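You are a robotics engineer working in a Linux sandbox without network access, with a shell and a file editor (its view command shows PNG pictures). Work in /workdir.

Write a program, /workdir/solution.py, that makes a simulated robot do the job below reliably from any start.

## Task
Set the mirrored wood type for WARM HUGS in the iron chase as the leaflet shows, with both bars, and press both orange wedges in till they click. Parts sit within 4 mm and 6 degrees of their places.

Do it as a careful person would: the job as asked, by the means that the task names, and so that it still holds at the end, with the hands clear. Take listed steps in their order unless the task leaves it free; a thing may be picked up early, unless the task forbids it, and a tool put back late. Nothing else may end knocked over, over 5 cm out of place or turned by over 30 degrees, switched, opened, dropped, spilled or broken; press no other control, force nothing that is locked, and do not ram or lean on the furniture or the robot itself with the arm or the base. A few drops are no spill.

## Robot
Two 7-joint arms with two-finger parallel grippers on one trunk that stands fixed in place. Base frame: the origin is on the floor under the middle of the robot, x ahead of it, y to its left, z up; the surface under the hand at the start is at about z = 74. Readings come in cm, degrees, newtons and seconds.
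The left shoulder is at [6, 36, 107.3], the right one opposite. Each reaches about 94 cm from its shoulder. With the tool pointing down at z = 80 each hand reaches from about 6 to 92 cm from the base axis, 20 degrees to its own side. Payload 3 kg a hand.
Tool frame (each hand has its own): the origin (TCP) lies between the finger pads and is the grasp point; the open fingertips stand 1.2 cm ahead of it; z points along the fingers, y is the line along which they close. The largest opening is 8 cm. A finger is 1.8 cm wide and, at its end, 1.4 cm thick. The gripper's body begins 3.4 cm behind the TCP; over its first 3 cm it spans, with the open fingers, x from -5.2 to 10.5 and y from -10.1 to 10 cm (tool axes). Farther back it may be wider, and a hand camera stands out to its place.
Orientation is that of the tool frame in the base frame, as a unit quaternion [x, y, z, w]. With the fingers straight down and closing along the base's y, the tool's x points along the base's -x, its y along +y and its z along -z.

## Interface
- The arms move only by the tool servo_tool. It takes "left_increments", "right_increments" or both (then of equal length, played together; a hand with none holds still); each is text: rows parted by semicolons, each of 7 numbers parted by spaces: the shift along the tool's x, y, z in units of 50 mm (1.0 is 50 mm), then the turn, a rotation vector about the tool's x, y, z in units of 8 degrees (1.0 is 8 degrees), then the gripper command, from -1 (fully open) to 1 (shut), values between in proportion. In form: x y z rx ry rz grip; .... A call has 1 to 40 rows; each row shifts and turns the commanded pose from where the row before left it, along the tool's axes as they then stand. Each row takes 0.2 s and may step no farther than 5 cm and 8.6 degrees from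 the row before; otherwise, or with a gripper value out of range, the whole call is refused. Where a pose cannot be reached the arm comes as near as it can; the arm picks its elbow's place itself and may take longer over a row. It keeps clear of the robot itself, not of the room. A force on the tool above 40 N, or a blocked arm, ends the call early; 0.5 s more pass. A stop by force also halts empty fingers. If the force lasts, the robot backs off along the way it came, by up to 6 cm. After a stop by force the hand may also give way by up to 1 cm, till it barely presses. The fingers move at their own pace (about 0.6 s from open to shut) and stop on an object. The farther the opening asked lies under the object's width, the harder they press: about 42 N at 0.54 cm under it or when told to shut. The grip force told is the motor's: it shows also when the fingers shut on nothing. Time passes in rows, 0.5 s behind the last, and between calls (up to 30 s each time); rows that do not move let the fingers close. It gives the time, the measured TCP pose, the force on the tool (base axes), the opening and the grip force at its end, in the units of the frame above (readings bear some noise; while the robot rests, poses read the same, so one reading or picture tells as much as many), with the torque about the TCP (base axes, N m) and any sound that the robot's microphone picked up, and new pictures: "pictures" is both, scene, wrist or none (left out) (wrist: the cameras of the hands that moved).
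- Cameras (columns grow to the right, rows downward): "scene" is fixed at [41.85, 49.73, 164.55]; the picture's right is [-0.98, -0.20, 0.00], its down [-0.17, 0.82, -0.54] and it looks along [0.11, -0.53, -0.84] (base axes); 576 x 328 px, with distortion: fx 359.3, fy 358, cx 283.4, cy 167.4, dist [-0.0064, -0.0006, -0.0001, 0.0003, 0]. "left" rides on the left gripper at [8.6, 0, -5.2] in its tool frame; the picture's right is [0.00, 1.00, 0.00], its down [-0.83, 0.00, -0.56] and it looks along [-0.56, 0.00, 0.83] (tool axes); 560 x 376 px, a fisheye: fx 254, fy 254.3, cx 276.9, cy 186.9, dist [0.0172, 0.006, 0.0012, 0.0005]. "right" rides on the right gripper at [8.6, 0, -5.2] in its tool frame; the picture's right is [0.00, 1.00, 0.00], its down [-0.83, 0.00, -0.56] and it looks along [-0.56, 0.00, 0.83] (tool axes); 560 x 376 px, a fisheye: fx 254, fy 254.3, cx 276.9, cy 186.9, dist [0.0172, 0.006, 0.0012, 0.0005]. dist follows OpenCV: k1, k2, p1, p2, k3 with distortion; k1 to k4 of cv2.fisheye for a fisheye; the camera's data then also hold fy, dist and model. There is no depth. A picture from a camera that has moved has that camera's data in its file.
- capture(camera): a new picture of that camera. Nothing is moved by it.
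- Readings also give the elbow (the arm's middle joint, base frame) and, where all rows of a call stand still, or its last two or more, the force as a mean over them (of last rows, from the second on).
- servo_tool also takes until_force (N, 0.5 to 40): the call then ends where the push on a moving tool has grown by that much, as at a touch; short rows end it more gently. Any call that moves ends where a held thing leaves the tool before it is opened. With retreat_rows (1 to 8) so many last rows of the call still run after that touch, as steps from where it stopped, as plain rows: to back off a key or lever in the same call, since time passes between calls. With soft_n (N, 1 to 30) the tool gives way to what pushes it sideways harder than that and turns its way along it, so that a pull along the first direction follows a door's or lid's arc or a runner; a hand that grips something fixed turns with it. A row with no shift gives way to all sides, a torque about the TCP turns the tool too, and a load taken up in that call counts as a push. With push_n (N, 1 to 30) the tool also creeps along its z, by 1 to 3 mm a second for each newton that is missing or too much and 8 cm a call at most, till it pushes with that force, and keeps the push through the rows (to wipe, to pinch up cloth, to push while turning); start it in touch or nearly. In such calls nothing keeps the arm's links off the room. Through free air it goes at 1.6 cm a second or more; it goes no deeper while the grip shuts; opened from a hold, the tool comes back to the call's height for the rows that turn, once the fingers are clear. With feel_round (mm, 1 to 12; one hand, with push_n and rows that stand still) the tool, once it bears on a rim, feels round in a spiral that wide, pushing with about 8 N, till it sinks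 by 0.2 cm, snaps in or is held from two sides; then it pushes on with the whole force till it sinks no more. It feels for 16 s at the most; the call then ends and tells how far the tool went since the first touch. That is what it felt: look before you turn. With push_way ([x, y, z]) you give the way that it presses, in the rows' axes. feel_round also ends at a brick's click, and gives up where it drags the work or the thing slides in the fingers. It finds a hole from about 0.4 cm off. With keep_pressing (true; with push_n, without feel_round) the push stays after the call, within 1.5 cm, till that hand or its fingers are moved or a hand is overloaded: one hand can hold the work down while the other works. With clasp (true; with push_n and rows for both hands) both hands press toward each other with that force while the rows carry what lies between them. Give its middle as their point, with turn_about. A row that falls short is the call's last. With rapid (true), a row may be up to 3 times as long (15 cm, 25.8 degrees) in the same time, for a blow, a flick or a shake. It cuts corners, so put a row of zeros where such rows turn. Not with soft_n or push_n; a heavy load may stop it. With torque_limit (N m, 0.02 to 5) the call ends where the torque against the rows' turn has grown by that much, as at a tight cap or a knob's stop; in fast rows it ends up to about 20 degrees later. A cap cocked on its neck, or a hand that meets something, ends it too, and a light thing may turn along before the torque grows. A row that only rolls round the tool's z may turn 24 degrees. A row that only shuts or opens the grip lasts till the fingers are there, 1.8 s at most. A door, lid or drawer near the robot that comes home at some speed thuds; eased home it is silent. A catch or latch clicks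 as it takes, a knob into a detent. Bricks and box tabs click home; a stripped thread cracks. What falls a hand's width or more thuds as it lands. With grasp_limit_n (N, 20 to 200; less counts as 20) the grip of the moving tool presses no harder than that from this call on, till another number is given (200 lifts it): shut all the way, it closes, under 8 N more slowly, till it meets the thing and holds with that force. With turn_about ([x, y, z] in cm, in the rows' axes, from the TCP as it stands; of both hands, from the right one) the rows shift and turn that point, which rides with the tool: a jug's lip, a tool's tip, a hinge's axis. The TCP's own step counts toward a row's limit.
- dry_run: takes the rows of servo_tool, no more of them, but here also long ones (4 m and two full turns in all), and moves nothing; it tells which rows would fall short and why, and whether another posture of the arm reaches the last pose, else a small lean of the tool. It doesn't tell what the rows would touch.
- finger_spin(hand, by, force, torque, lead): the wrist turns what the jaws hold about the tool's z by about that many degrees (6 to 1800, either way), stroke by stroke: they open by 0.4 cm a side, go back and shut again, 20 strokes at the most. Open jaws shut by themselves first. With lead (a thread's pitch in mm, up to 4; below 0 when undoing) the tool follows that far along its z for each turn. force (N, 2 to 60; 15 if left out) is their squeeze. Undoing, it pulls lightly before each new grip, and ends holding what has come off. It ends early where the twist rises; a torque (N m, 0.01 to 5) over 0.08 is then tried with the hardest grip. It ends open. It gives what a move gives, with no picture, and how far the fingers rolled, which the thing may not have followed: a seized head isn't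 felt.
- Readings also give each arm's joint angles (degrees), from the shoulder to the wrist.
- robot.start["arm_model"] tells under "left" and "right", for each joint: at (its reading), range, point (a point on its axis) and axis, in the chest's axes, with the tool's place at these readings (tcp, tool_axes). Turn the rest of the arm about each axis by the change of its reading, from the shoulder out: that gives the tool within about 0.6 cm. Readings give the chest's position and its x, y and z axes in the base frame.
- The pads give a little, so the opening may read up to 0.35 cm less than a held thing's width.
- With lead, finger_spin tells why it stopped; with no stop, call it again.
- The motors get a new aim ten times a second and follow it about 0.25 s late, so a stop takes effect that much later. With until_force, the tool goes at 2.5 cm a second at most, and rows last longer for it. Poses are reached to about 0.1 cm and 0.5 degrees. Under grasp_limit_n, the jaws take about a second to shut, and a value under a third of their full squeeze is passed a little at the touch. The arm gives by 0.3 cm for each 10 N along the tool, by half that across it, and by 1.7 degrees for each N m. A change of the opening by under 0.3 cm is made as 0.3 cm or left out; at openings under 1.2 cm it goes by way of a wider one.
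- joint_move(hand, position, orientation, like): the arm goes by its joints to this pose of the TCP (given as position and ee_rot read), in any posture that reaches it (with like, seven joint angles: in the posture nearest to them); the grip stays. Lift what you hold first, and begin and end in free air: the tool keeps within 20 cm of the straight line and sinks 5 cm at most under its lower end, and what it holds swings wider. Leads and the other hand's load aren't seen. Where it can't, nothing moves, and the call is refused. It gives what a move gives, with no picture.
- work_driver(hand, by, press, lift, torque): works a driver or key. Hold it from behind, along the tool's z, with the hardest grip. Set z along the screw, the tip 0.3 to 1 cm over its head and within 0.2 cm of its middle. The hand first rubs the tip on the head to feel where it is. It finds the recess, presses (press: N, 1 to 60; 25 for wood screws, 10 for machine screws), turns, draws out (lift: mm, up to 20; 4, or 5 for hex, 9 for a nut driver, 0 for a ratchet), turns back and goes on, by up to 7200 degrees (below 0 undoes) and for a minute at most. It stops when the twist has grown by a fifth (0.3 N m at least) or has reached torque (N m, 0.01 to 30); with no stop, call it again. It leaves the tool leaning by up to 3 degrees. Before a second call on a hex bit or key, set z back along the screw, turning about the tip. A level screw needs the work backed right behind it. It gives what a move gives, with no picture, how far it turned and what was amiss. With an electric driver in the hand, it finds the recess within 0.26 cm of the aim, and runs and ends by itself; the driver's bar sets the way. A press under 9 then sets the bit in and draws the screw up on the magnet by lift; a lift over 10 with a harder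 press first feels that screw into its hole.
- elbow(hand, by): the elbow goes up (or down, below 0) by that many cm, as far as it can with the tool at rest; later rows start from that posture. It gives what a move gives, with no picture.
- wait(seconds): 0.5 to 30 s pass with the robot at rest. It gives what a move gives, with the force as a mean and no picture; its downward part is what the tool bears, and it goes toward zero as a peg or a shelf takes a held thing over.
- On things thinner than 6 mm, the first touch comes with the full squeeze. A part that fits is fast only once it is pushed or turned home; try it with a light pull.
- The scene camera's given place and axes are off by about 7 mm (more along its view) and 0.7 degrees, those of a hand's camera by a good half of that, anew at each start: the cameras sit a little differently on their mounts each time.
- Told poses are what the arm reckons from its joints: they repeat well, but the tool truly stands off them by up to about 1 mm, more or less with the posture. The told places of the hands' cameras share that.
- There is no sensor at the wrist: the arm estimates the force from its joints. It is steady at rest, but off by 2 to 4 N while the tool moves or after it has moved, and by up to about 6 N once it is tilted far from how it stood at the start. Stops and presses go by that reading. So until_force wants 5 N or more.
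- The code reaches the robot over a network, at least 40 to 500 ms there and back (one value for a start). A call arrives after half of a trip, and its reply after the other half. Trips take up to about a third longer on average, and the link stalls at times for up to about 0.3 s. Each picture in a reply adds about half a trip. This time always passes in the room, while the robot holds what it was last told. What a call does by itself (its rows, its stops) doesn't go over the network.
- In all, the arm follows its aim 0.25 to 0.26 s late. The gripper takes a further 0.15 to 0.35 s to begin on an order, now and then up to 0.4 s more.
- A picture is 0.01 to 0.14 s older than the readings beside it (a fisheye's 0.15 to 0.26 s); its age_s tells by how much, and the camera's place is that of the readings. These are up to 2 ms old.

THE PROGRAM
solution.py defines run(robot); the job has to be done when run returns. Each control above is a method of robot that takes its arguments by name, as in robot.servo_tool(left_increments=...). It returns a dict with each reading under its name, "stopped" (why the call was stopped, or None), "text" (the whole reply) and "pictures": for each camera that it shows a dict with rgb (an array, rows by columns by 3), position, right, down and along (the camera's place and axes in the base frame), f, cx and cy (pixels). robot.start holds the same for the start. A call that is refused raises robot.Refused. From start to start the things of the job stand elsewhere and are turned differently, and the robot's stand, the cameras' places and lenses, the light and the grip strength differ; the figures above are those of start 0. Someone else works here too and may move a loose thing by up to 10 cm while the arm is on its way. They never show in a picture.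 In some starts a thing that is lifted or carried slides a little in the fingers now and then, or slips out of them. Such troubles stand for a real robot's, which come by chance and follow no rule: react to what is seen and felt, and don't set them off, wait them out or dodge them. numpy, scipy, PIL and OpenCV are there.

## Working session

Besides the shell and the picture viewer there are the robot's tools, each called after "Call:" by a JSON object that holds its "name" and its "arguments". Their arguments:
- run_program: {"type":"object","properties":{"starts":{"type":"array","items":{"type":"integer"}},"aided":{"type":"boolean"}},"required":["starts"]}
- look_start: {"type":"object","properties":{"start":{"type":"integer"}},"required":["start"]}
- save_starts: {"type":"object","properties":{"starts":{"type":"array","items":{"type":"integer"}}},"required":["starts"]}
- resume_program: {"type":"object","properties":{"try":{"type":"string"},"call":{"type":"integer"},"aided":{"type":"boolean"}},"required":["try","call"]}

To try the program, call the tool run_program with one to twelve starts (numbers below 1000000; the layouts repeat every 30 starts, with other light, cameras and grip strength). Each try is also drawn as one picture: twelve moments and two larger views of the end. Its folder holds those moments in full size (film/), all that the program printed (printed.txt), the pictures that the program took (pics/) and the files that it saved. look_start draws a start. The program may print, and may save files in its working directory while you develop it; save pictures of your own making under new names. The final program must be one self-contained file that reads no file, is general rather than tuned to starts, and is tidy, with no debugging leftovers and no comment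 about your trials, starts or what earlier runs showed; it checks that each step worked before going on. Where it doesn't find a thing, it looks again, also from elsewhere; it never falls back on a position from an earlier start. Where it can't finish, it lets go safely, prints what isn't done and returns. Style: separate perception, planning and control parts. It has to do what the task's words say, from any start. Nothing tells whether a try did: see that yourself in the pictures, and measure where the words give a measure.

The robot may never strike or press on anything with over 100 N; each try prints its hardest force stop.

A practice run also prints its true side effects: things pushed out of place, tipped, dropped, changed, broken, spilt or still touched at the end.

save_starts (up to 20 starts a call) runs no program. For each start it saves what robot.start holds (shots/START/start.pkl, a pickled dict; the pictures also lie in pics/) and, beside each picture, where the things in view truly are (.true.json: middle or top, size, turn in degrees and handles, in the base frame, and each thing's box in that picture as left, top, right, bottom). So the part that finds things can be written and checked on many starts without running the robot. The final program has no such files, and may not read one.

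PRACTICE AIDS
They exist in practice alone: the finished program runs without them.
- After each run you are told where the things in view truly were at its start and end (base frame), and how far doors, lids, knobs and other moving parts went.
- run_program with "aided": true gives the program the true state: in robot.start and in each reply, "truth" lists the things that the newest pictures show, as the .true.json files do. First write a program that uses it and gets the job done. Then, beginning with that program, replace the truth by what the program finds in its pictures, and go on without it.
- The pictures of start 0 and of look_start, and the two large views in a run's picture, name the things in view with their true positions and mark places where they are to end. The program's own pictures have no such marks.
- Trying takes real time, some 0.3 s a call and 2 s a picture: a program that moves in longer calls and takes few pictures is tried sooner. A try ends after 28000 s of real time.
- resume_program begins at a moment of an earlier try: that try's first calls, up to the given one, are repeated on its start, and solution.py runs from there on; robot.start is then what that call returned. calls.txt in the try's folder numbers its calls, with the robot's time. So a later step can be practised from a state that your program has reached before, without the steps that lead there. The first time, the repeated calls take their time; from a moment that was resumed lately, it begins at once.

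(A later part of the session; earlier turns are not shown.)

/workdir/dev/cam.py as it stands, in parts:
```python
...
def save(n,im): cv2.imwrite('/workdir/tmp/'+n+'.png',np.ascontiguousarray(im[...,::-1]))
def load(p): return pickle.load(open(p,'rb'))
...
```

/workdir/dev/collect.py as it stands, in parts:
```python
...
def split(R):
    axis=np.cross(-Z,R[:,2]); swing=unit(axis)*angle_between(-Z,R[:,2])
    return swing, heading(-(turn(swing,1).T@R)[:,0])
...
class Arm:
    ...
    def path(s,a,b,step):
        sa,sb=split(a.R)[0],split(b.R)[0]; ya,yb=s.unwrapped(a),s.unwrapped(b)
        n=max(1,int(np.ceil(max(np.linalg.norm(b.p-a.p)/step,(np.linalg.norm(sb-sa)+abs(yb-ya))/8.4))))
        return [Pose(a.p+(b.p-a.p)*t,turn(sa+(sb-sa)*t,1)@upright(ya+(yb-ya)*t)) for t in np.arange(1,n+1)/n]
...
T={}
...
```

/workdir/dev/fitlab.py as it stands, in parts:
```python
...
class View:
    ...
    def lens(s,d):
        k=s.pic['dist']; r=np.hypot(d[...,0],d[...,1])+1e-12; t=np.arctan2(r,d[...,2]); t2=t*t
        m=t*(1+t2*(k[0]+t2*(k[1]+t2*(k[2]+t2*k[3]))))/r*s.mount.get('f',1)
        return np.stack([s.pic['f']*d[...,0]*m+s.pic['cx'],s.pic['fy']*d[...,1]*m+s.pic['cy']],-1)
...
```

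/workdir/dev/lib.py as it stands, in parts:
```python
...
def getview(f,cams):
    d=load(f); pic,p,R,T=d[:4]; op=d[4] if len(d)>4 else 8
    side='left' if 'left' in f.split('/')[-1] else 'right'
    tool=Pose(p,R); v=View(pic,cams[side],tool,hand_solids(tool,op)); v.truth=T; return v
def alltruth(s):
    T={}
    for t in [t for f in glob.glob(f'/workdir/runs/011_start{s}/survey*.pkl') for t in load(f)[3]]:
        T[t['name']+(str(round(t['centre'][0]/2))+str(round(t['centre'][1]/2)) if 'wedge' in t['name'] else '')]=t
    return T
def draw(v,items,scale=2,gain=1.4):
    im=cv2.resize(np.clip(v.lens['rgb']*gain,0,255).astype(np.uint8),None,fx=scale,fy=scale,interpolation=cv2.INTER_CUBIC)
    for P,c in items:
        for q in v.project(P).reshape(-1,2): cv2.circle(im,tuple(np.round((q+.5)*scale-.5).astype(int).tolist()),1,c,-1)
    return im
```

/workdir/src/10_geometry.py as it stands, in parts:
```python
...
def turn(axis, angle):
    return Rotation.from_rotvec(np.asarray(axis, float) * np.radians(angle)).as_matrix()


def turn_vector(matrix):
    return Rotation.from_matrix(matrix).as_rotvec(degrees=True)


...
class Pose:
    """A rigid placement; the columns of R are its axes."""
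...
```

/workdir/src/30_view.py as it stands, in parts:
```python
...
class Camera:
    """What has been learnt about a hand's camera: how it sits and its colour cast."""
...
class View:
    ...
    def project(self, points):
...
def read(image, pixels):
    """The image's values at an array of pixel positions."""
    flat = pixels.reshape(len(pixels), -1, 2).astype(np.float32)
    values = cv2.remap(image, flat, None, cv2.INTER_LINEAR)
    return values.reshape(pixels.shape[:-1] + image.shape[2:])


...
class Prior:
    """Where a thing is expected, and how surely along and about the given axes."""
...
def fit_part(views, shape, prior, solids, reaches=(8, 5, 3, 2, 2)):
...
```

```bash
cd /workdir && cat dev/lib.py dev/t_fix.py dev/collect.py dev/mkglyphs.py; cat src/21_glyphs.py | cut -c1-200
```

```text
import glob,pickle,sys,time,os
sys.path.insert(0,'/workdir/dev')
for _f in sorted(glob.glob('/workdir/src/*.py')): exec(compile(open(_f).read(),_f,'exec'))
from cam import load,save
np.set_printoptions(suppress=True,linewidth=200,precision=2)
def getview(f,cams):
    d=load(f); pic,p,R,T=d[:4]; op=d[4] if len(d)>4 else 8
    side='left' if 'left' in f.split('/')[-1] else 'right'
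    tool=Pose(p,R); v=View(pic,cams[side],tool,hand_solids(tool,op)); v.truth=T; return v
def alltruth(s):
    T={}
    for t in [t for f in glob.glob(f'/workdir/runs/011_start{s}/survey*.pkl') for t in load(f)[3]]:
        T[t['name']+(str(round(t['centre'][0]/2))+str(round(t['centre'][1]/2)) if 'wedge' in t['name'] else '')]=t
    return T
def draw(v,items,scale=2,gain=1.4):
    im=cv2.resize(np.clip(v.lens['rgb']*gain,0,255).astype(np.uint8),None,fx=scale,fy=scale,interpolation=cv2.INTER_CUBIC)
    for P,c in items:
        for q in v.project(P).reshape(-1,2): cv2.circle(im,tuple(np.round((q+.5)*scale-.5).astype(int).tolist()),1,c,-1)
    return im
exec(open('/workdir/dev/lib.py').read())
for s in (0,2,4,5,9,11,16,17,22,24,25,29):
    cams={'left':Camera(),'right':Camera()}
    V=[getview(f,cams) for f in sorted(glob.glob(f'runs/011_start{s}/survey*.pkl'))]; T=alltruth(s)
    t0=time.time(); b=find_board(V,74.6); c=find_chase(V,b); t1=time.time(); L=find_leaflet(V[2:4],b); t2=time.time()
    F=L.pose@vec(-15.5,0,5); mid=F+turn(Z,heading(L.pose.R[:,1])-90)@vec(9.65,0,0)
    lt=T.get('letterpress leaflet')
    print(s,b.pose.p,b.size,round(heading(b.pose.R[:,0]),1),'chase',c.p,round(heading(c.R[:,0]),1),'leaf',mid,round(heading(L.pose.R[:,1])-180,1),lt and (lt['centre'],lt['yaw']),round(t1-t0,1),round(t2-t1,1))
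    if os.path.exists(f'runs/011_start{s}/cal0_left.pkl'):
        for side in cams:
            C=[getview(f,cams) for f in sorted(glob.glob(f'runs/011_start{s}/cal*_{side}.pkl'))]
            for doubt,start in ((.5,c),(.01,c.at_height(75))):
                cams[side].mount=Pose(); t0=time.time(); ch,q=calibrate(C,start,doubt); m=cams[side].mount
                print('   ',side,ch.p-T['iron chase']['centre']+.4*Z,turn_vector(ch.R),round(q,2),m.p,turn_vector(m.R),round(time.time()-t0,1))
            print('      ',[ (fit_chase(v,ch,[])[0].p-ch.p).round(2).tolist() for v in C])
            pickle.dump((m.p,m.R),open(f'tmp/mount_{s}_{side}.pkl','wb'))
import pickle
DOWN = np.diag([-1.0, 1.0, -1.0])
def upright(yaw): return turn(Z,yaw)@DOWN
def split(R):
    axis=np.cross(-Z,R[:,2]); swing=unit(axis)*angle_between(-Z,R[:,2])
    return swing, heading(-(turn(swing,1).T@R)[:,0])
HAND=[span((-2.3,2.3),(-10.2,10.2),(-11,-3.4)),span((2.3,11),(-2.5,2.5),(-11,-4.8)),span((-6,6),(-6,6),(-28,-4.5)),span((-1.2,1.2),(-6.8,6.8),(-3.4,1.2))]
class Arm:
    def __init__(s,robot,side):
        s.robot,s.side=robot,side; s.sign=1 if side=='left' else -1; s.asked=8.0
        s.read(robot.start); s.aim=s.pose; s.doubt=0.02**2; s.n=0
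    def read(s,o):
        s.o=o; s.pose=Pose(o[s.side+'_position'],Rotation.from_quat(o[s.side+'_ee_rot']).as_matrix())
        s.force=np.array(o[s.side+'_ft_force']); s.opening=o[s.side+'_gripper_width']
    def unwrapped(s,pose):
        mid=heading(pose.p-vec(6,36*s.sign,0))-45*s.sign
        return mid+wrap(split(pose.R)[1]-mid)
    def path(s,a,b,step):
        sa,sb=split(a.R)[0],split(b.R)[0]; ya,yb=s.unwrapped(a),s.unwrapped(b)
        n=max(1,int(np.ceil(max(np.linalg.norm(b.p-a.p)/step,(np.linalg.norm(sb-sa)+abs(yb-ya))/8.4))))
        return [Pose(a.p+(b.p-a.p)*t,turn(sa+(sb-sa)*t,1)@upright(ya+(yb-ya)*t)) for t in np.arange(1,n+1)/n]
    def text(s,poses):
        rows=[]
        for a,b in zip(poses,poses[1:]):
            d=a.inverse()@b; rows.append(' '.join('%.6f'%v for v in (*d.p/5,*turn_vector(d.R)/8,1-s.asked/4)))
        return '; '.join(rows)
    def poses(s,way,step=4.5):
        poses=[s.aim]
        for w in way: poses+=s.path(poses[-1],w,step)
        return poses
    def move(s,*way,step=4.5,hold=0,tag='',shot=None,**kw):
        poses=s.poses(way,step); poses+=[poses[-1]]*hold
        for i in range(0,len(poses)-1,40):
            part=poses[i:i+41]
            if shot and i+41>=len(poses): kw['pictures']='wrist'
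            o=s.robot.servo_tool(**{s.side+'_increments':s.text(part)},**kw); s.read(o)
            s.aim=part[-1]; off=s.pose.p-s.aim.p
            if o['stopped'] or np.linalg.norm(off)>.8:
                s.aim=s.pose; s.doubt=.05**2; print('   ',[l[:200] for l in o['text'].split('\n') if 'short' in l or 'stopped' in l]); break
            s.doubt+=(.002*np.linalg.norm(part[-1].p-part[0].p))**2
            g=s.doubt/(s.doubt+.045**2); s.doubt*=1-g; s.aim=s.aim.shifted(g*off)
        print(s.side[0],tag or shot,o['clock'],poses[-1].p.round(2),(s.pose.p-poses[-1].p).round(2),turn_vector(s.pose.R@poses[-1].R.T).round(1),'F',s.force,o[s.side+'_joint angles'])
        if shot and s.side in o['pictures']:
            pickle.dump((o['pictures'][s.side],s.pose.p,s.pose.R,o.get('truth'),s.opening),open(shot+'_'+s.side+'.pkl','wb'))
            for t in o['truth']: T[t['name']+(str(t['centre']) if 'wedge' in t['name'] else '')]=t
        return o
T={}
def run(robot):
    A={1:Arm(robot,'left'),-1:Arm(robot,'right')}
    def park(a): a.move(a.aim.at_height(max(92,a.aim.p[2])),Pose((40,42*a.sign,100),upright(-20*a.sign)),tag='park')
    for k,(x,y,z) in enumerate(((40,22,98),(60,22,103),(64,42,98))):
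        for a in A.values(): a.move(Pose((x,3+y*a.sign,z),upright(0)),hold=2,shot=f'survey{k}')
    pickle.dump(T,open('truth.pkl','wb'))
    L=T['letterpress leaflet']; C=vec(*T['iron chase']['centre'][:2],76.2)
    F=Pose((*L['centre'][:2],74),turn(Z,L['yaw']+90))@Pose((-9.65,0,0),turn(Y,31))
    leaf=Box(F@Pose((5,0,15.5)),(10,42,31)); print('leaflet',L,T['iron chase'])
    def clear(p,m=1.0): return all(b.moved(p).gap(leaf)>m for b in HAND)
    park(A[-1])
    for a in A.values():
        s=a.sign
        for k,(yaw,dx,dy,z,pitch) in enumerate(((0,0,0,11,0),(0,-5,0,9,-22),(-90,0,-7,11,0),(-90,0,0,5.5,0),(-90,2,7,9,0),(-90,0,0,17,0),(-165,0,0,10,0))):
            R=upright(yaw*s); a.move(Pose(C+R@vec(-dx,dy*s,0)+z*Z,R@turn(Y,pitch)),hold=2,shot=f'cal{k}')
            if k==3:
                a.move(Pose(C+.5*Z,R)); a.move(Pose(C-.5*Z,R),step=.15,until_force=5,tag='touch'); a.move(Pose(C+4*Z,R))
        for n,t in list(T.items()):
            if not any(k in n for k in ('block','wedge','reglet','stick')) or (t['centre'][1]>3)!=(s>0): continue
            c=vec(*t['centre']); d=c-vec(6,36*s,c[2]); lean=np.clip((np.linalg.norm(d)-72)*3,0,30)
            opts=sorted([t['yaw']+k*90 for k in range(4)],key=lambda y:abs(wrap(y+30*s)))
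            for yaw in opts+[0,-45*s,45*s]:
                g=Pose(c+vec(0,0,6.5),turn(unit(np.cross(d,Z)),lean)@upright(yaw))
                ways=[[a.aim.at_height(85),g.at_height(85),g],[Pose((min(a.aim.p[0],C[0]),a.aim.p[1],86),a.aim.R),Pose((min(g.p[0],C[0]),g.p[1],86),g.R),g]]
                ways=[w for w in ways if all(clear(p) for p in a.poses(w,2)[1:])]
                if ways: break
            else: print('no way',n); continue
            a.asked=5.0
            a.move(*ways[0],hold=2,shot='near_'+n.replace(' ','_'))
        a.move(Pose((min(a.aim.p[0],C[0]),a.aim.p[1],86),a.aim.R)); park(a)
"""ink maps (100 px/cm, block centred, upright) -> src/15_glyphs.py"""
import sys,pickle,textwrap,numpy as np,cv2
NAMES={'heart':'heart_block','M':'letter_m_block','R':'letter_r_block','A':'letter_a_block','W':'letter_w_block','snowflake':'snowflake_block','S':'letter_s_block','G':'letter_g_block','U':'letter_u_block','H':'letter_h_block','fir':'fir_block'}
def write(maps,centre=True):
    out=['# Outlines of the inked faces, upright, in 0.1 mm from the middle of the block.\nGLYPHS = {']
    for n,m in maps.items():
        m=cv2.resize(m.astype(np.float32),None,fx=2,fy=2,interpolation=cv2.INTER_CUBIC)
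        cs,h=cv2.findContours((m>.5).astype(np.uint8),cv2.RETR_CCOMP,cv2.CHAIN_APPROX_NONE)
        cs=sorted([c for c in cs if cv2.contourArea(c)>600],key=lambda c:-cv2.contourArea(c))
        P=[cv2.approxPolyDP(c,3.6,True)[:,0].astype(float) for c in cs]
        P=[np.c_[(p[:,0]+.5-m.shape[1]/2)/2,(m.shape[0]/2-p[:,1]-.5)/2] for p in P]
        mid=(P[0].max(0)+P[0].min(0))/2; print(n,[len(p) for p in P],np.ptp(P[0],axis=0),mid)
        if centre: P=[p-mid for p in P]
        t=' / '.join(' '.join('%d,%d'%(round(x),round(y)) for x,y in p) for p in P)
        L=textwrap.wrap(t,88)
        out.append('    "%s": (\n'%n+'\n'.join('        "%s%s"'%(l,' ' if i<len(L)-1 else '') for i,l in enumerate(L))+'),')
    open('/workdir/src/21_glyphs.py','w').write('\n'.join(out)+'\n}\n\n\n')
if __name__=='__main__':
    R=pickle.load(open('/workdir/tmp/rects.pkl','rb')); maps={}
    for n,k in NAMES.items():
        im=R[k][0]; m=cv2.GaussianBlur((im[...,0]+im[...,2]-2*im[...,1])/(im.sum(-1)/3+30),(0,0),1.5)
        hi=np.percentile(m,96 if n!='snowflake' else 97); lo=np.median(m[m<hi*.3]); m=(m-lo)/(hi*.9-lo)
        if n=='snowflake':
            ys,xs=np.nonzero(m>.5); c=(xs.mean(),ys.mean())
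            m=np.mean([cv2.warpAffine(m,cv2.getRotationMatrix2D(c,a,1),m.shape[::-1]) for a in range(0,360,60)],0)
        maps[n]=m
    write(maps)
# Outlines of the inked faces, upright, in 0.1 mm from the middle of the block.
GLYPHS = {
    "heart": (
        "-60,96 -80,83 -95,59 -96,32 -91,14 -76,-14 -58,-36 -45,-47 -7,-94 1,-98 9,-92 26,-68 "
        "64,-30 88,6 96,32 94,59 88,72 80,82 58,96 36,97 1,71 -4,72 -17,86 -33,96 -47,98"),
    "M": (
        "-163,148 -167,133 -166,98 -164,92 -152,79 -150,47 -150,-70 -164,-98 -164,-137 -161,-144 "
        "-152,-148 -68,-151 -57,-146 -54,-137 -50,-100 -62,-76 -65,-56 -64,-9 -60,-4 -54,-14 "
        "-37,-88 -21,-136 -13,-148 -4,-152 20,-150 28,-144 44,-106 50,-74 67,-24 74,-16 78,-26 "
        "80,-69 78,-76 70,-84 65,-96 66,-136 70,-148 74,-150 96,-152 132,-150 154,-152 160,-150 "
        "164,-138 166,-121 164,-99 154,-76 150,-62 150,7 153,20 150,71 154,82 166,96 167,140 "
        "162,148 154,151 41,152 30,150 25,143 8,82 -2,60 -7,62 -12,70 -24,122 -32,143 -36,149 "
        "-44,152 -152,152"),
    "R": (
        "-73,144 -89,131 -96,121 -109,85 -110,38 -100,12 -90,-5 -89,-12 -104,-35 -109,-75 "
        "-119,-97 -119,-146 -117,-154 -105,-158 -31,-158 -23,-155 -13,-146 -6,-154 7,-157 80,-157 "
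        "110,-152 115,-143 119,-97 105,-73 104,66 119,94 118,149 111,156 95,158 32,156 -8,158 "
        "-37,156 / -1,-34 4,-37 6,-43 6,-69 3,-76 -8,-84 -14,-72 -13,-48 -10,-40 / 1,77 5,69 4,48 "
        "2,38 -4,34 -11,41 -11,65 -8,71"),
    "A": (
        "60,150 49,154 24,151 -50,152 -64,145 -70,130 -91,33 -116,-67 -122,-81 -130,-92 -135,-109 "
        "-135,-134 -132,-144 -128,-149 -104,-153 -36,-154 -10,-149 8,-130 19,-147 26,-151 "
        "108,-153 124,-150 132,-144 134,-135 135,-98 116,-73 98,13 74,97 68,132 / -5,-59 18,-59 "
        "29,-70 28,-85 9,-105 -14,-88 -18,-83 -14,-66"),
    "W": (
        "-183,148 -186,141 -184,94 -170,74 -128,-137 -122,-148 -106,-153 -73,-154 -41,-150 "
        "-33,-146 -12,-39 -4,-16 3,-20 10,-44 26,-132 32,-145 38,-148 114,-149 120,-145 134,-100 "
        "134,-90 170,74 174,82 186,95 186,140 182,149 175,152 76,153 70,151 66,145 64,102 77,67 "
        "68,42 69,37 58,65 48,114 39,144 35,149 26,153 -42,154 -50,152 -56,147 -61,131 -69,93 "
        "-69,74 -74,60 -75,36 -82,28 -87,34 -90,72 -79,94 -78,105 -83,140 -88,149 -98,152 "
        "-143,153 -153,151 -173,152"),
    "snowflake": (
        "-3,138 -8,134 -15,117 -32,115 -37,111 -39,105 -36,98 -14,69 -14,43 -18,31 -28,32 -53,48 "
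        "-64,77 -72,87 -82,86 -94,73 -112,75 -120,69 -120,60 -109,47 -116,31 -116,26 -112,20 "
        "-100,18 -80,23 -66,23 -41,8 -36,-1 -40,-7 -67,-22 -98,-17 -111,-19 -115,-24 -116,-31 "
        "-110,-45 -120,-57 -121,-66 -115,-73 -95,-71 -84,-85 -72,-86 -66,-79 -55,-49 -36,-35 "
        "-19,-30 -14,-38 -14,-68 -38,-98 -39,-106 -33,-114 -16,-117 -8,-134 1,-138 7,-134 16,-116 "
        "33,-114 38,-107 36,-97 19,-78 13,-66 13,-44 18,-30 24,-30 37,-36 54,-48 64,-76 72,-86 "
        "83,-85 94,-72 112,-74 120,-69 119,-59 109,-47 109,-42 116,-29 110,-19 100,-17 76,-23 "
        "64,-22 37,-3 36,3 50,14 67,22 98,17 110,19 115,25 115,32 110,45 119,57 121,66 115,73 "
        "94,71 83,86 73,87 66,79 54,48 32,34 18,31 14,40 14,68 35,95 39,105 32,115 16,117 6,136"),
    "S": (
        "-36,148 -68,136 -80,126 -80,67 -74,61 -62,59 -28,61 -12,70 -4,69 -2,64 -12,52 -45,35 "
        "-62,21 -79,1 -88,-23 -91,-68 -88,-87 -79,-110 -71,-122 -53,-137 -36,-146 -13,-150 "
        "22,-151 60,-144 82,-135 86,-129 88,-117 88,-59 78,-54 32,-54 26,-56 16,-70 10,-73 4,-71 "
        "2,-61 14,-48 66,-16 82,7 91,39 91,75 84,107 78,118 66,132 42,144 2,151"),
    "G": (
        "-28,153 -82,141 -102,130 -108,117 -106,49 -102,39 -94,35 -36,33 -28,36 -23,42 -19,67 "
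        "-12,78 2,81 10,77 16,67 19,51 14,-63 8,-71 2,-75 -10,-73 -16,-68 -17,-63 -3,-38 -4,-3 "
        "-8,7 -19,11 -86,12 -118,5 -123,-2 -122,-45 -108,-63 -106,-78 -108,-112 -100,-130 "
        "-88,-138 -68,-145 -36,-151 7,-153 46,-144 70,-131 85,-119 100,-100 117,-61 121,-42 "
        "123,31 109,83 93,114 85,123 60,140 24,151"),
    "U": (
        "-100,151 -107,146 -110,140 -112,111 -107,94 -95,72 -94,-61 -88,-92 -77,-116 -59,-135 "
        "-36,-147 3,-153 34,-148 55,-141 81,-114 88,-99 95,-71 97,48 100,80 112,106 110,146 "
        "106,150 28,152 9,149 -2,135 -9,147 -19,153 / -3,94 4,90 11,79 14,65 14,-64 10,-74 1,-81 "
        "-8,-79 -16,-70 -19,-63 -20,-42 -17,-14 -18,8 -15,28 -16,70 -14,79"),
    "H": (
        "-128,152 -134,135 -133,102 -130,95 -118,85 -116,61 -118,-63 -122,-78 -130,-90 -135,-105 "
        "-134,-137 -130,-147 -126,-150 -100,-154 -18,-151 -8,-143 -4,-123 0,-120 4,-125 8,-146 "
        "16,-152 116,-156 124,-153 128,-148 130,-136 130,-101 128,-94 118,-83 115,-64 118,76 "
        "120,84 132,97 135,116 133,149 127,153 116,155 18,154 8,148 4,135 -2,132 -7,150 -17,156 "
        "-80,156 / 13,-22 20,-26 22,-33 20,-75 11,-89 -2,-97 -19,-82 -22,-74 -24,-60 -20,-32 "
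        "-13,-25 / 0,115 4,112 6,98 20,86 23,80 22,42 16,33 8,31 -14,32 -22,41 -21,79 -7,95"),
    "fir": (
        "-2,148 -14,132 -40,78 -41,71 -32,61 -32,53 -62,-6 -61,-13 -49,-20 -46,-26 -78,-85 "
        "-82,-99 -75,-106 -31,-110 -26,-117 -25,-137 -21,-144 -8,-148 8,-148 24,-140 26,-120 "
        "33,-112 75,-108 81,-104 82,-98 59,-57 47,-30 48,-24 60,-14 61,-7 32,52 32,60 38,71 37,82 "
        "6,144"),
}
```

View /workdir/start0/pics/000_scene.png

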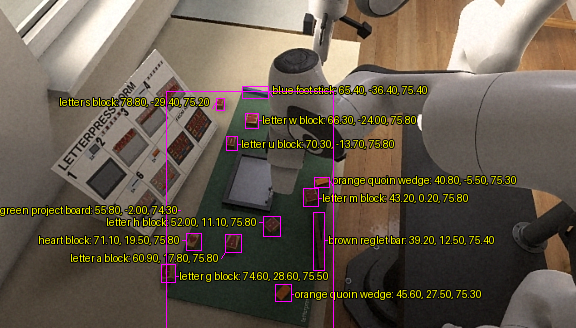

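```bash
cd /workdir && cat dev/cam.py && ls runs runs/011_start9 runs/007* runs/008* && cat > dev/t_show.py <<'E'
exec(open('/workdir/dev/lib.py').read())
cams={'left':Camera(),'right':Camera()}
s=sys.argv[1]
V=[getview(f,cams) for f in sorted(glob.glob(f'runs/011_start{s}/survey*.pkl'))]
im=np.vstack([np.hstack([V[i].lens['rgb'],V[i+1].lens['rgb']]) for i in (0,2,4)])
save('show',cv2.resize(im,None,fx=1.4,fy=1.4,interpolation=cv2.INTER_CUBIC))
for k,t in alltruth(s).items(): print(k,t)
E
python dev/t_show.py 25
```

```text
import numpy as np, cv2, pickle
def project(c,P):
    d=np.asarray(P,float)-c['position']
    x=d@c['right']; y=d@c['down']; z=d@c['along']
    k=c['dist']
    if c['model']=='fisheye':
        r=np.hypot(x,y)+1e-12; t=np.arctan2(r,z); t2=t*t
        s=t*(1+t2*(k[0]+t2*(k[1]+t2*(k[2]+t2*k[3]))))/r
        u,v=x*s,y*s
    else:
        a,b=x/z,y/z; r2=a*a+b*b; s=1+r2*(k[0]+r2*(k[1]+r2*k[4]))
        u=a*s+2*k[2]*a*b+k[3]*(r2+2*a*a); v=b*s+k[2]*(r2+2*b*b)+2*k[3]*a*b
    return np.stack([c['f']*u+c['cx'],c['fy']*v+c['cy']],-1)
def plane(c,o,ex,ey,w,h,ppc):
    j,i=np.meshgrid(np.arange(int(w*ppc)),np.arange(int(h*ppc)))
    P=np.asarray(o)+((j+.5)/ppc-w/2)[...,None]*np.asarray(ex)+((i+.5)/ppc-h/2)[...,None]*np.asarray(ey)
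    uv=project(c,P).astype(np.float32)
    return cv2.remap(c['rgb'],uv[...,0],uv[...,1],cv2.INTER_CUBIC)
def top(c,x,y,z,w,h,ppc):
    return plane(c,(x,y,z),(0,-1,0),(-1,0,0),w,h,ppc)
def save(n,im): cv2.imwrite('/workdir/tmp/'+n+'.png',np.ascontiguousarray(im[...,::-1]))
def load(p): return pickle.load(open(p,'rb'))
def rays(c,uv):
    uv=np.asarray(uv,float); x=(uv[...,0]-c['cx'])/c['f']; y=(uv[...,1]-c['cy'])/c['fy']; k=c['dist']
    r=np.hypot(x,y)+1e-12
    if c['model']=='fisheye':
        t=r.copy()
        for _ in range(8):
            t2=t*t; t=r/(1+t2*(k[0]+t2*(k[1]+t2*(k[2]+t2*k[3]))))
        d=np.stack([x/r*np.sin(t),y/r*np.sin(t),np.cos(t)],-1)
    else:
        d=np.stack([x,y,np.ones_like(x)],-1); d/=np.linalg.norm(d,axis=-1,keepdims=True)
    return d@np.array([c['right'],c['down'],c['along']])
def hit(c,uv,z):
    d=rays(c,uv); return c['position']+d*((z-c['position'][2])/d[...,2])[...,None]
runs:
003_start1
004_start1
005_start1
006_start3
007_start3
008_start3
009_start3
010_start3
011_start0
011_start11
011_start16
011_start17
011_start2
011_start22
011_start24
011_start25
011_start29
011_start4
011_start5
011_start9

runs/007_start3:
after_blue_foot_stick.pkl
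after_brown_reglet_bar.pkl
after_fir_block.pkl
after_heart_block.pkl
after_letter_a_block.pkl
after_letter_g_block.pkl
after_letter_h_block.pkl
after_letter_m_block.pkl
after_letter_r_block.pkl
after_letter_s_block.pkl
after_letter_u_block.pkl
after_letter_w_block.pkl
after_snowflake_block.pkl
calls.txt
film
film.png
hover_blue_foot_stick.pkl
hover_brown_reglet_bar.pkl
hover_fir_block.pkl
hover_heart_block.pkl
hover_letter_a_block.pkl
hover_letter_g_block.pkl
hover_letter_h_block.pkl
hover_letter_m_block.pkl
hover_letter_r_block.pkl
hover_letter_s_block.pkl
hover_letter_u_block.pkl
hover_letter_w_block.pkl
hover_snowflake_block.pkl
low_blue_foot_stick.pkl
low_brown_reglet_bar.pkl
pics
printed.txt
solution.py

runs/008_start3:
calls.txt
film
film.png
pics
printed.txt
solution.py
w0left.pkl
w0right.pkl
w10left.pkl
w10right.pkl
w1left.pkl
w1right.pkl
w2left.pkl
w2right.pkl
w3left.pkl
w3right.pkl
w4left.pkl
w4right.pkl
w5left.pkl
w5right.pkl
w6left.pkl
w7left.pkl
w8left.pkl
w9left.pkl
w9right.pkl

runs/011_start9:
cal0_left.pkl
cal0_right.pkl
cal1_left.pkl
cal1_right.pkl
cal2_left.pkl
cal2_right.pkl
cal3_left.pkl
cal3_right.pkl
cal4_left.pkl
cal4_right.pkl
cal5_left.pkl
cal5_right.pkl
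cal6_left.pkl
cal6_right.pkl
calls.txt
film
film.png
near_blue_foot_stick_right.pkl
near_brown_reglet_bar_left.pkl
near_fir_block_left.pkl
near_heart_block_left.pkl
near_letter_a_block_left.pkl
near_letter_g_block_left.pkl
near_letter_h_block_left.pkl
near_letter_m_block_left.pkl
near_letter_r_block_right.pkl
near_letter_s_block_right.pkl
near_letter_u_block_right.pkl
near_letter_w_block_left.pkl
near_orange_quoin_wedge[46.9,_15.5,_75.3]_left.pkl
near_orange_quoin_wedge[50.6,_-1.4,_75.3]_right.pkl
near_snowflake_block_left.pkl
pics
printed.txt
solution.py
survey0_left.pkl
survey0_right.pkl
survey1_left.pkl
survey1_right.pkl
survey2_left.pkl
survey2_right.pkl
truth.pkl
letter w block {'name': 'letter w block', 'centre': [72.2, -27.1, 75.8], 'size': [4.0, 3.6, 2.3], 'yaw': -163.0, 'tilt': 0, 'foot_top_z': [74.6, 76.9]}
letter a block {'name': 'letter a block', 'centre': [66.7, 35.8, 75.8], 'size': [3.0, 3.6, 2.3], 'yaw': 65.0, 'tilt': 0, 'foot_top_z': [74.6, 76.9]}
letter r block {'name': 'letter r block', 'centre': [40.5, -17.5, 75.8], 'size': [2.6, 3.6, 2.3], 'yaw': 50.0, 'tilt': 0, 'foot_top_z': [74.6, 76.9]}
letter m block {'name': 'letter m block', 'centre': [55.2, 37.8, 75.8], 'size': [3.6, 3.6, 2.3], 'yaw': 19.0, 'tilt': 0, 'foot_top_z': [74.6, 76.9]}
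heart block {'name': 'heart block', 'centre': [66.2, 22.0, 75.8], 'size': [2.2, 3.6, 2.3], 'yaw': 97.0, 'tilt': 0, 'foot_top_z': [74.6, 76.9]}
brown reglet bar {'name': 'brown reglet bar', 'centre': [36.3, 22.4, 74.6], 'size': [15.4, 1.2, 1.7], 'yaw': 84.0, 'tilt': 90, 'foot_top_z': [74.0, 75.2]}
fir block {'name': 'fir block', 'centre': [60.4, -11.8, 75.8], 'size': [2.0, 3.6, 2.3], 'yaw': -154.0, 'tilt': 0, 'foot_top_z': [74.6, 76.9]}
letter h block {'name': 'letter h block', 'centre': [52.0, 17.4, 75.8], 'size': [2.9, 3.6, 2.3], 'yaw': 42.0, 'tilt': 0, 'foot_top_z': [74.6, 76.9]}
letter u block {'name': 'letter u block', 'centre': [71.1, -11.2, 75.8], 'size': [2.5, 3.6, 2.3], 'yaw': 61.0, 'tilt': 0, 'foot_top_z': [74.6, 76.9]}
letter g block {'name': 'letter g block', 'centre': [68.7, 26.1, 75.8], 'size': [2.7, 3.6, 2.3], 'yaw': -84.0, 'tilt': 0, 'foot_top_z': [74.6, 76.9]}
letter s block {'name': 'letter s block', 'centre': [65.3, -17.7, 75.8], 'size': [2.1, 3.6, 2.3], 'yaw': 86.0, 'tilt': 0, 'foot_top_z': [74.6, 76.9]}
snowflake block {'name': 'snowflake block', 'centre': [48.7, 37.0, 75.8], 'size': [3.2, 3.6, 2.3], 'yaw': 130.0, 'tilt': 0, 'foot_top_z': [74.6, 76.9]}
blue foot stick {'name': 'blue foot stick', 'centre': [42.5, 8.8, 75.4], 'size': [15.4, 1.2, 1.7], 'yaw': 91.0, 'tilt': 0, 'foot_top_z': [74.6, 76.3]}
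orange quoin wedge2315 {'name': 'orange quoin wedge', 'centre': [45.2, 30.1, 75.3], 'size': [3.6, 1.4, 2.0], 'yaw': -169.0, 'tilt': 90, 'foot_top_z': [74.6, 76.0]}
orange quoin wedge25-7 {'name': 'orange quoin wedge', 'centre': [49.4, -13.1, 75.3], 'size': [3.6, 1.4, 2.0], 'yaw': -73.0, 'tilt': 90, 'foot_top_z': [74.6, 76.0]}
iron chase {'name': 'iron chase', 'centre': [60.3, 3.0, 75.4], 'size': [18.2, 13.8, 1.6], 'yaw': -90.0, 'tilt': 0, 'foot_top_z': [74.6, 76.2]}
green project board {'name': 'green project board', 'centre': [55.8, 3.0, 74.3], 'size': [72.0, 35.0, 0.6], 'yaw': -90.0, 'tilt': 0, 'foot_top_z': [74.0, 74.6]}
```

View /workdir/tmp/show.png

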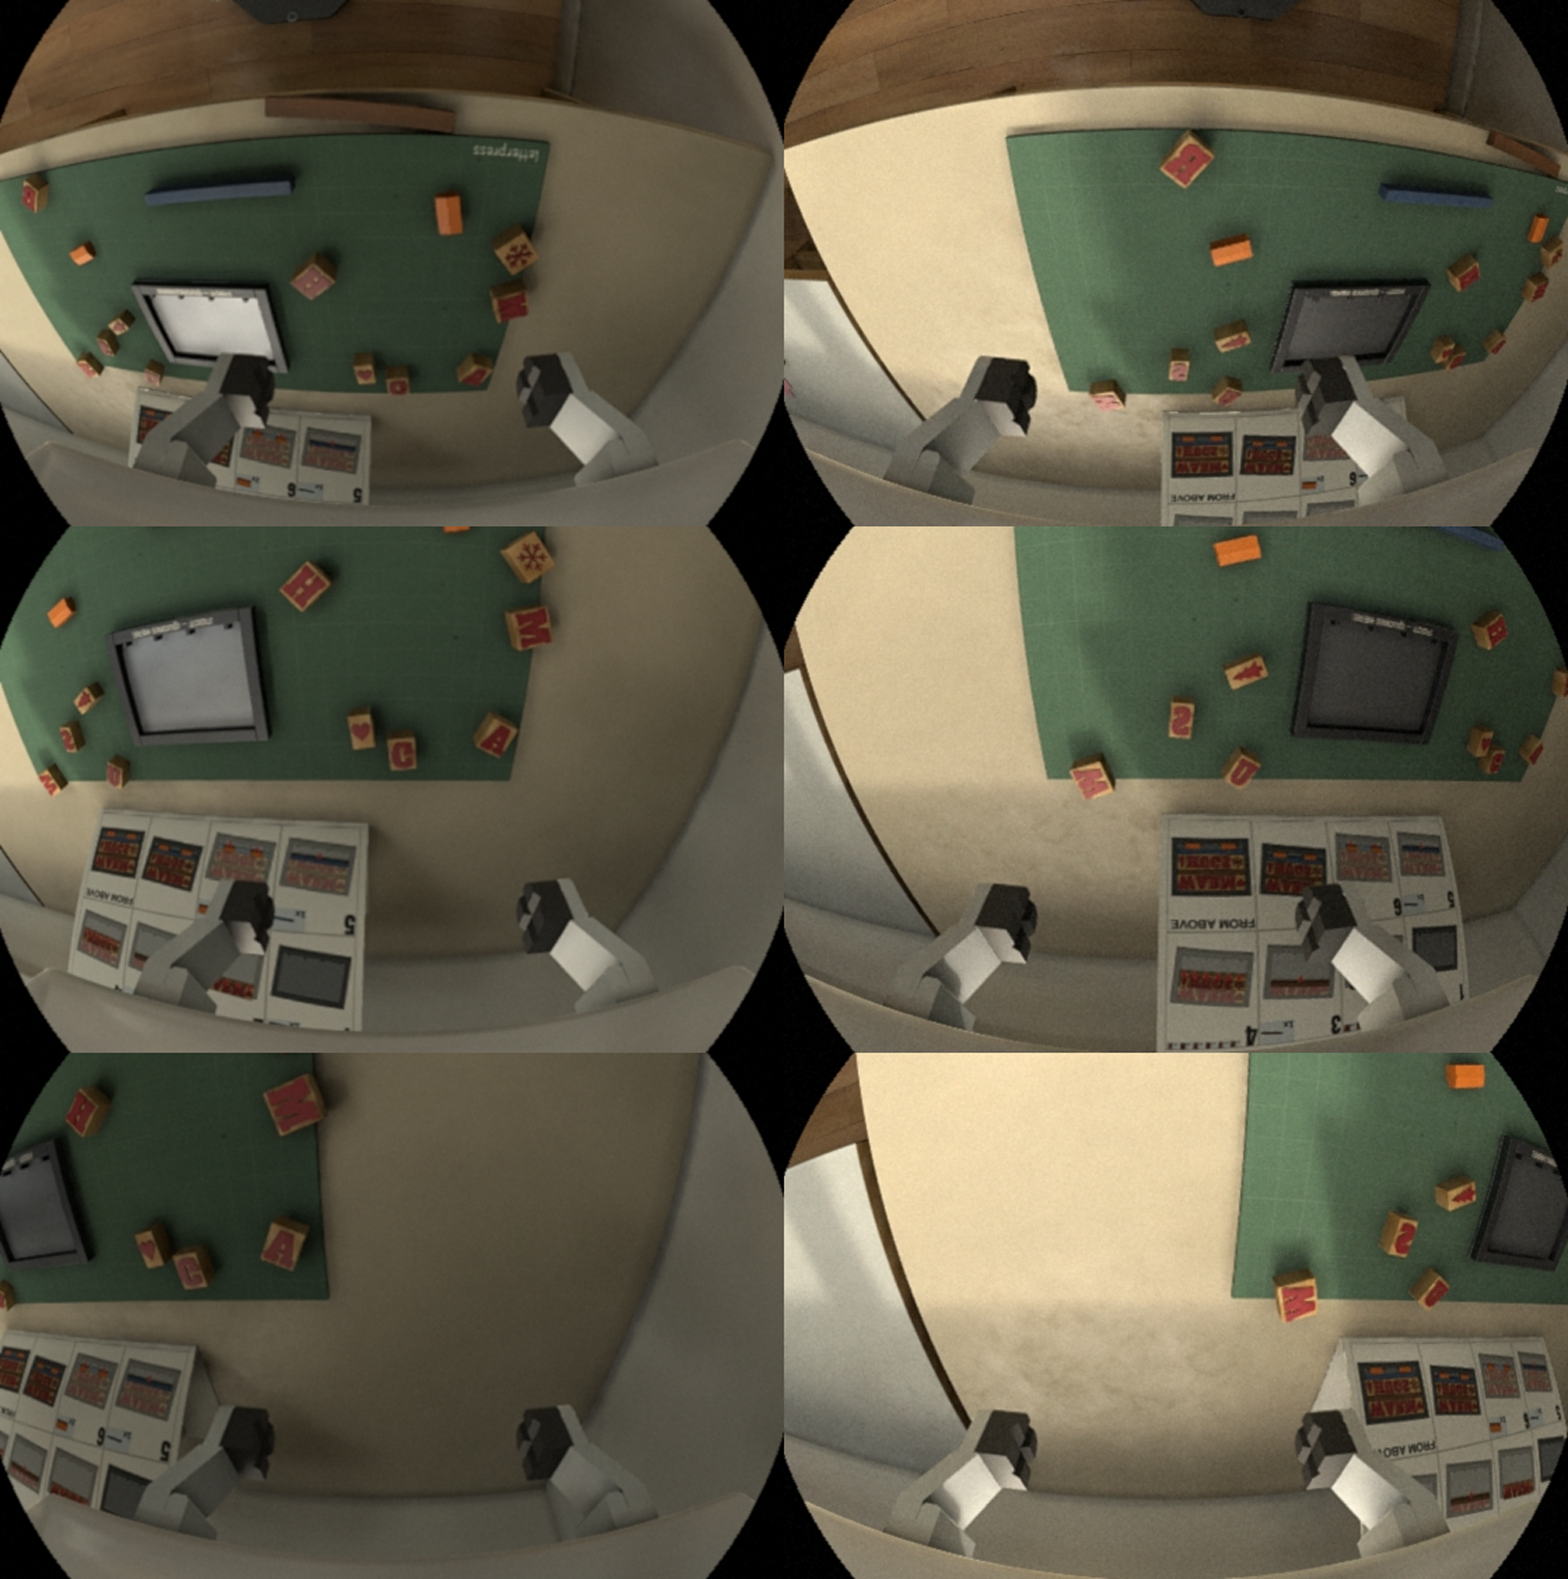

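```bash
cd /workdir && cat >> dev/lib.py <<'E'
TN={'heart block':'heart','snowflake block':'snowflake','fir block':'fir','brown reglet bar':'reglet','blue foot stick':'foot stick',**{f'letter {c.lower()} block':c for c in 'MRAWSGUH'}}
def getcams(s):
    cams={'left':Camera(),'right':Camera()}
    for k in cams:
        f=f'/workdir/tmp/mount_{s}_{k}.pkl'
        if os.path.exists(f): cams[k].mount=Pose(*load(f))
    return cams
def crop(v,p,items,r=60,scale=3,gain=1.4):
    im=draw(v,items,scale,gain); c=((v.project(p)+.5)*scale).astype(int); im=np.pad(im,((r*scale,)*2,(r*scale,)*2,(0,0)))
    c=np.clip(c,0,[im.shape[1]-2*r*scale,im.shape[0]-2*r*scale])
    return im[c[1]:c[1]+2*r*scale,c[0]:c[0]+2*r*scale].copy()
def sheet(tiles,n):
    tiles=list(tiles); tiles+=[tiles[0]*0]*(-len(tiles)%n)
    return np.vstack([np.hstack(tiles[i:i+n]) for i in range(0,len(tiles),n)])
E
cat > dev/t_part.py <<'E'
exec(open('/workdir/dev/lib.py').read())
tiles=[]
for s in (9,16,17,29):
    cams=getcams(s); T=alltruth(s)
    for f in sorted(glob.glob(f'runs/011_start{s}/near_*block*.pkl')):
        v=getview(f,cams); tn=f.split('near_')[1].rsplit('_',1)[0].replace('_',' '); t=T[tn]; n=TN[tn]; sh=SHAPES[n]
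        P=Pose((*t['centre'][:2],t['foot_top_z'][0]+1.05 if not t['tilt'] else t['centre'][2]-.1),turn(Z,t['yaw']))
        t0=time.time(); Q,q=fit_part([v],sh,Prior(P,(.5,.5,.03 if not t['tilt'] else .2),(.2,.2,5) if not t['tilt'] else (15,15,5)),[])
        print(s,n,t['tilt'],Q.p-P.p,turn_vector(Q.R@P.R.T).round(1),round(q,2),round(time.time()-t0,2))
        tiles.append(crop(v,Q.p,[(Q@sh.edges[:,:3],(0,255,255)),(Q@sh.outline[:,:3],(0,255,0))],r=50,scale=2))
save('part',sheet(tiles,8))
E
python dev/t_part.py
```

```text
9 fir 0 [0.08 0.02 0.  ] [-0.  -0.   0.9] 0.92 0.02
9 heart 0 [ 0.05 -0.09  0.01] [-0.  -0.   0.1] 0.96 0.02
9 A 0 [ 0.08 -0.03 -0.  ] [-0.  -0.  -0.1] 0.91 0.02
9 G 0 [ 0.07 -0.03  0.  ] [-0.  0.  0.] 0.86 0.02
9 H 0 [ 0.09 -0.04  0.01] [0.  0.  0.2] 0.82 0.02
9 M 0 [ 0.07 -0.09  0.01] [ 0.  -0.   0.2] 0.86 0.02
9 R 0 [ 0.01 -0.01 -0.01] [ 0.  -0.  -0.6] 0.76 0.02
9 S 0 [ 0.02 -0.03  0.  ] [-0.  -0.  -0.5] 0.93 0.02
9 U 0 [-0.01 -0.01 -0.01] [ 0.  -0.  -0.3] 0.91 0.02
9 W 0 [ 0.07 -0.07 -0.  ] [0.  0.  0.1] 0.93 0.03
9 snowflake 0 [ 0.08 -0.07  0.01] [-0.  -0.  -0.7] 0.95 0.02
16 fir 0 [ 0.09 -0.01  0.  ] [ 0.  -0.  -0.1] 0.93 0.02
16 heart 0 [ 0.03 -0.09  0.  ] [0.  0.  0.5] 0.94 0.02
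16 G 0 [ 0.03 -0.02  0.01] [-0.  -0.   0.3] 0.95 0.02
16 H 0 [ 0.08 -0.07  0.01] [ 0.   0.  -0.7] 0.79 0.02
16 M 0 [0.03 0.02 0.  ] [-0.  -0.   0.2] 0.78 0.02
16 R 0 [0.09 0.01 0.01] [-0.   0.  -1.4] 0.77 0.02
16 S 11 [ 0.08  0.01 -0.08] [ 0.5 10.2 -0.1] 0.82 0.02
16 U 0 [ 0.12 -0.02 -0.  ] [ 0.  -0.  -0.2] 0.85 0.02
16 W 0 [ 0.07  0.   -0.  ] [-0.  -0.1 -0.5] 0.81 0.02
16 snowflake 0 [-0.  0. -0.] [-0.   0.  -0.7] 0.93 0.02
17 fir 0 [ 0.11  0.1  -0.01] [ 0.  -0.   0.1] 0.95 0.02
17 heart 0 [-0.03  0.1  -0.01] [ 0.  -0.   0.8] 0.9 0.02
17 A 0 [ 0.04  0.04 -0.  ] [ 0. -0. -0.] 0.89 0.02
17 G 0 [ 0.13 -0.03  0.  ] [-0.   0.   0.7] 0.9 0.02
17 H 0 [ 0.08 -0.05  0.01] [-0.  -0.   0.6] 0.76 0.02
17 M 0 [ 0.06 -0.01 -0.  ] [0.  0.  0.9] 0.86 0.02
17 R 18 [ 0.12  0.37 -0.21] [18.2  1.6  1.7] 0.88 0.02
17 S 0 [ 0.12  0.11 -0.01] [-0.  -0.  -0.4] 0.88 0.02
17 U 0 [ 0.03  0.06 -0.  ] [ 0.  -0.1  0.3] 0.89 0.02
17 W 0 [-0.    0.29 -0.  ] [-0.   0.   0.6] 0.89 0.02
17 snowflake 0 [ 0.1   0.01 -0.  ] [0.  0.  0.4] 0.83 0.02
29 fir 0 [ 0.03 -0.02 -0.01] [ 0.  -0.   0.3] 0.94 0.02
29 heart 0 [ 0.08 -0.02 -0.  ] [ 0.  -0.   0.4] 0.91 0.02
29 A 0 [ 0.12 -0.11  0.01] [-0.  -0.   0.4] 0.76 0.02
29 G 0 [ 0.07 -0.06  0.  ] [0.  0.  0.6] 0.91 0.02
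29 H 0 [ 0.08 -0.1  -0.01] [ 0.   0.  -0.1] 0.91 0.02
29 M 0 [ 0.11  0.01 -0.  ] [ 0.  -0.1 -0.1] 0.92 0.02
29 R 0 [ 0.01 -0.04 -0.01] [ 0.   0.1 -0.6] 0.8 0.02
29 S 0 [ 0.03 -0.04 -0.01] [ 0.   0.  -0.5] 0.94 0.02
29 U 0 [ 0.01 -0.05 -0.  ] [-0.  -0.  -0.6] 0.84 0.02
29 W 0 [-0.02 -0.02 -0.02] [-0.  -0.  -0.2] 0.9 0.02
29 snowflake 12 [ 0.14 -0.07 -0.04] [ -0.2 -11.9  -0.5] 0.9 0.02
```

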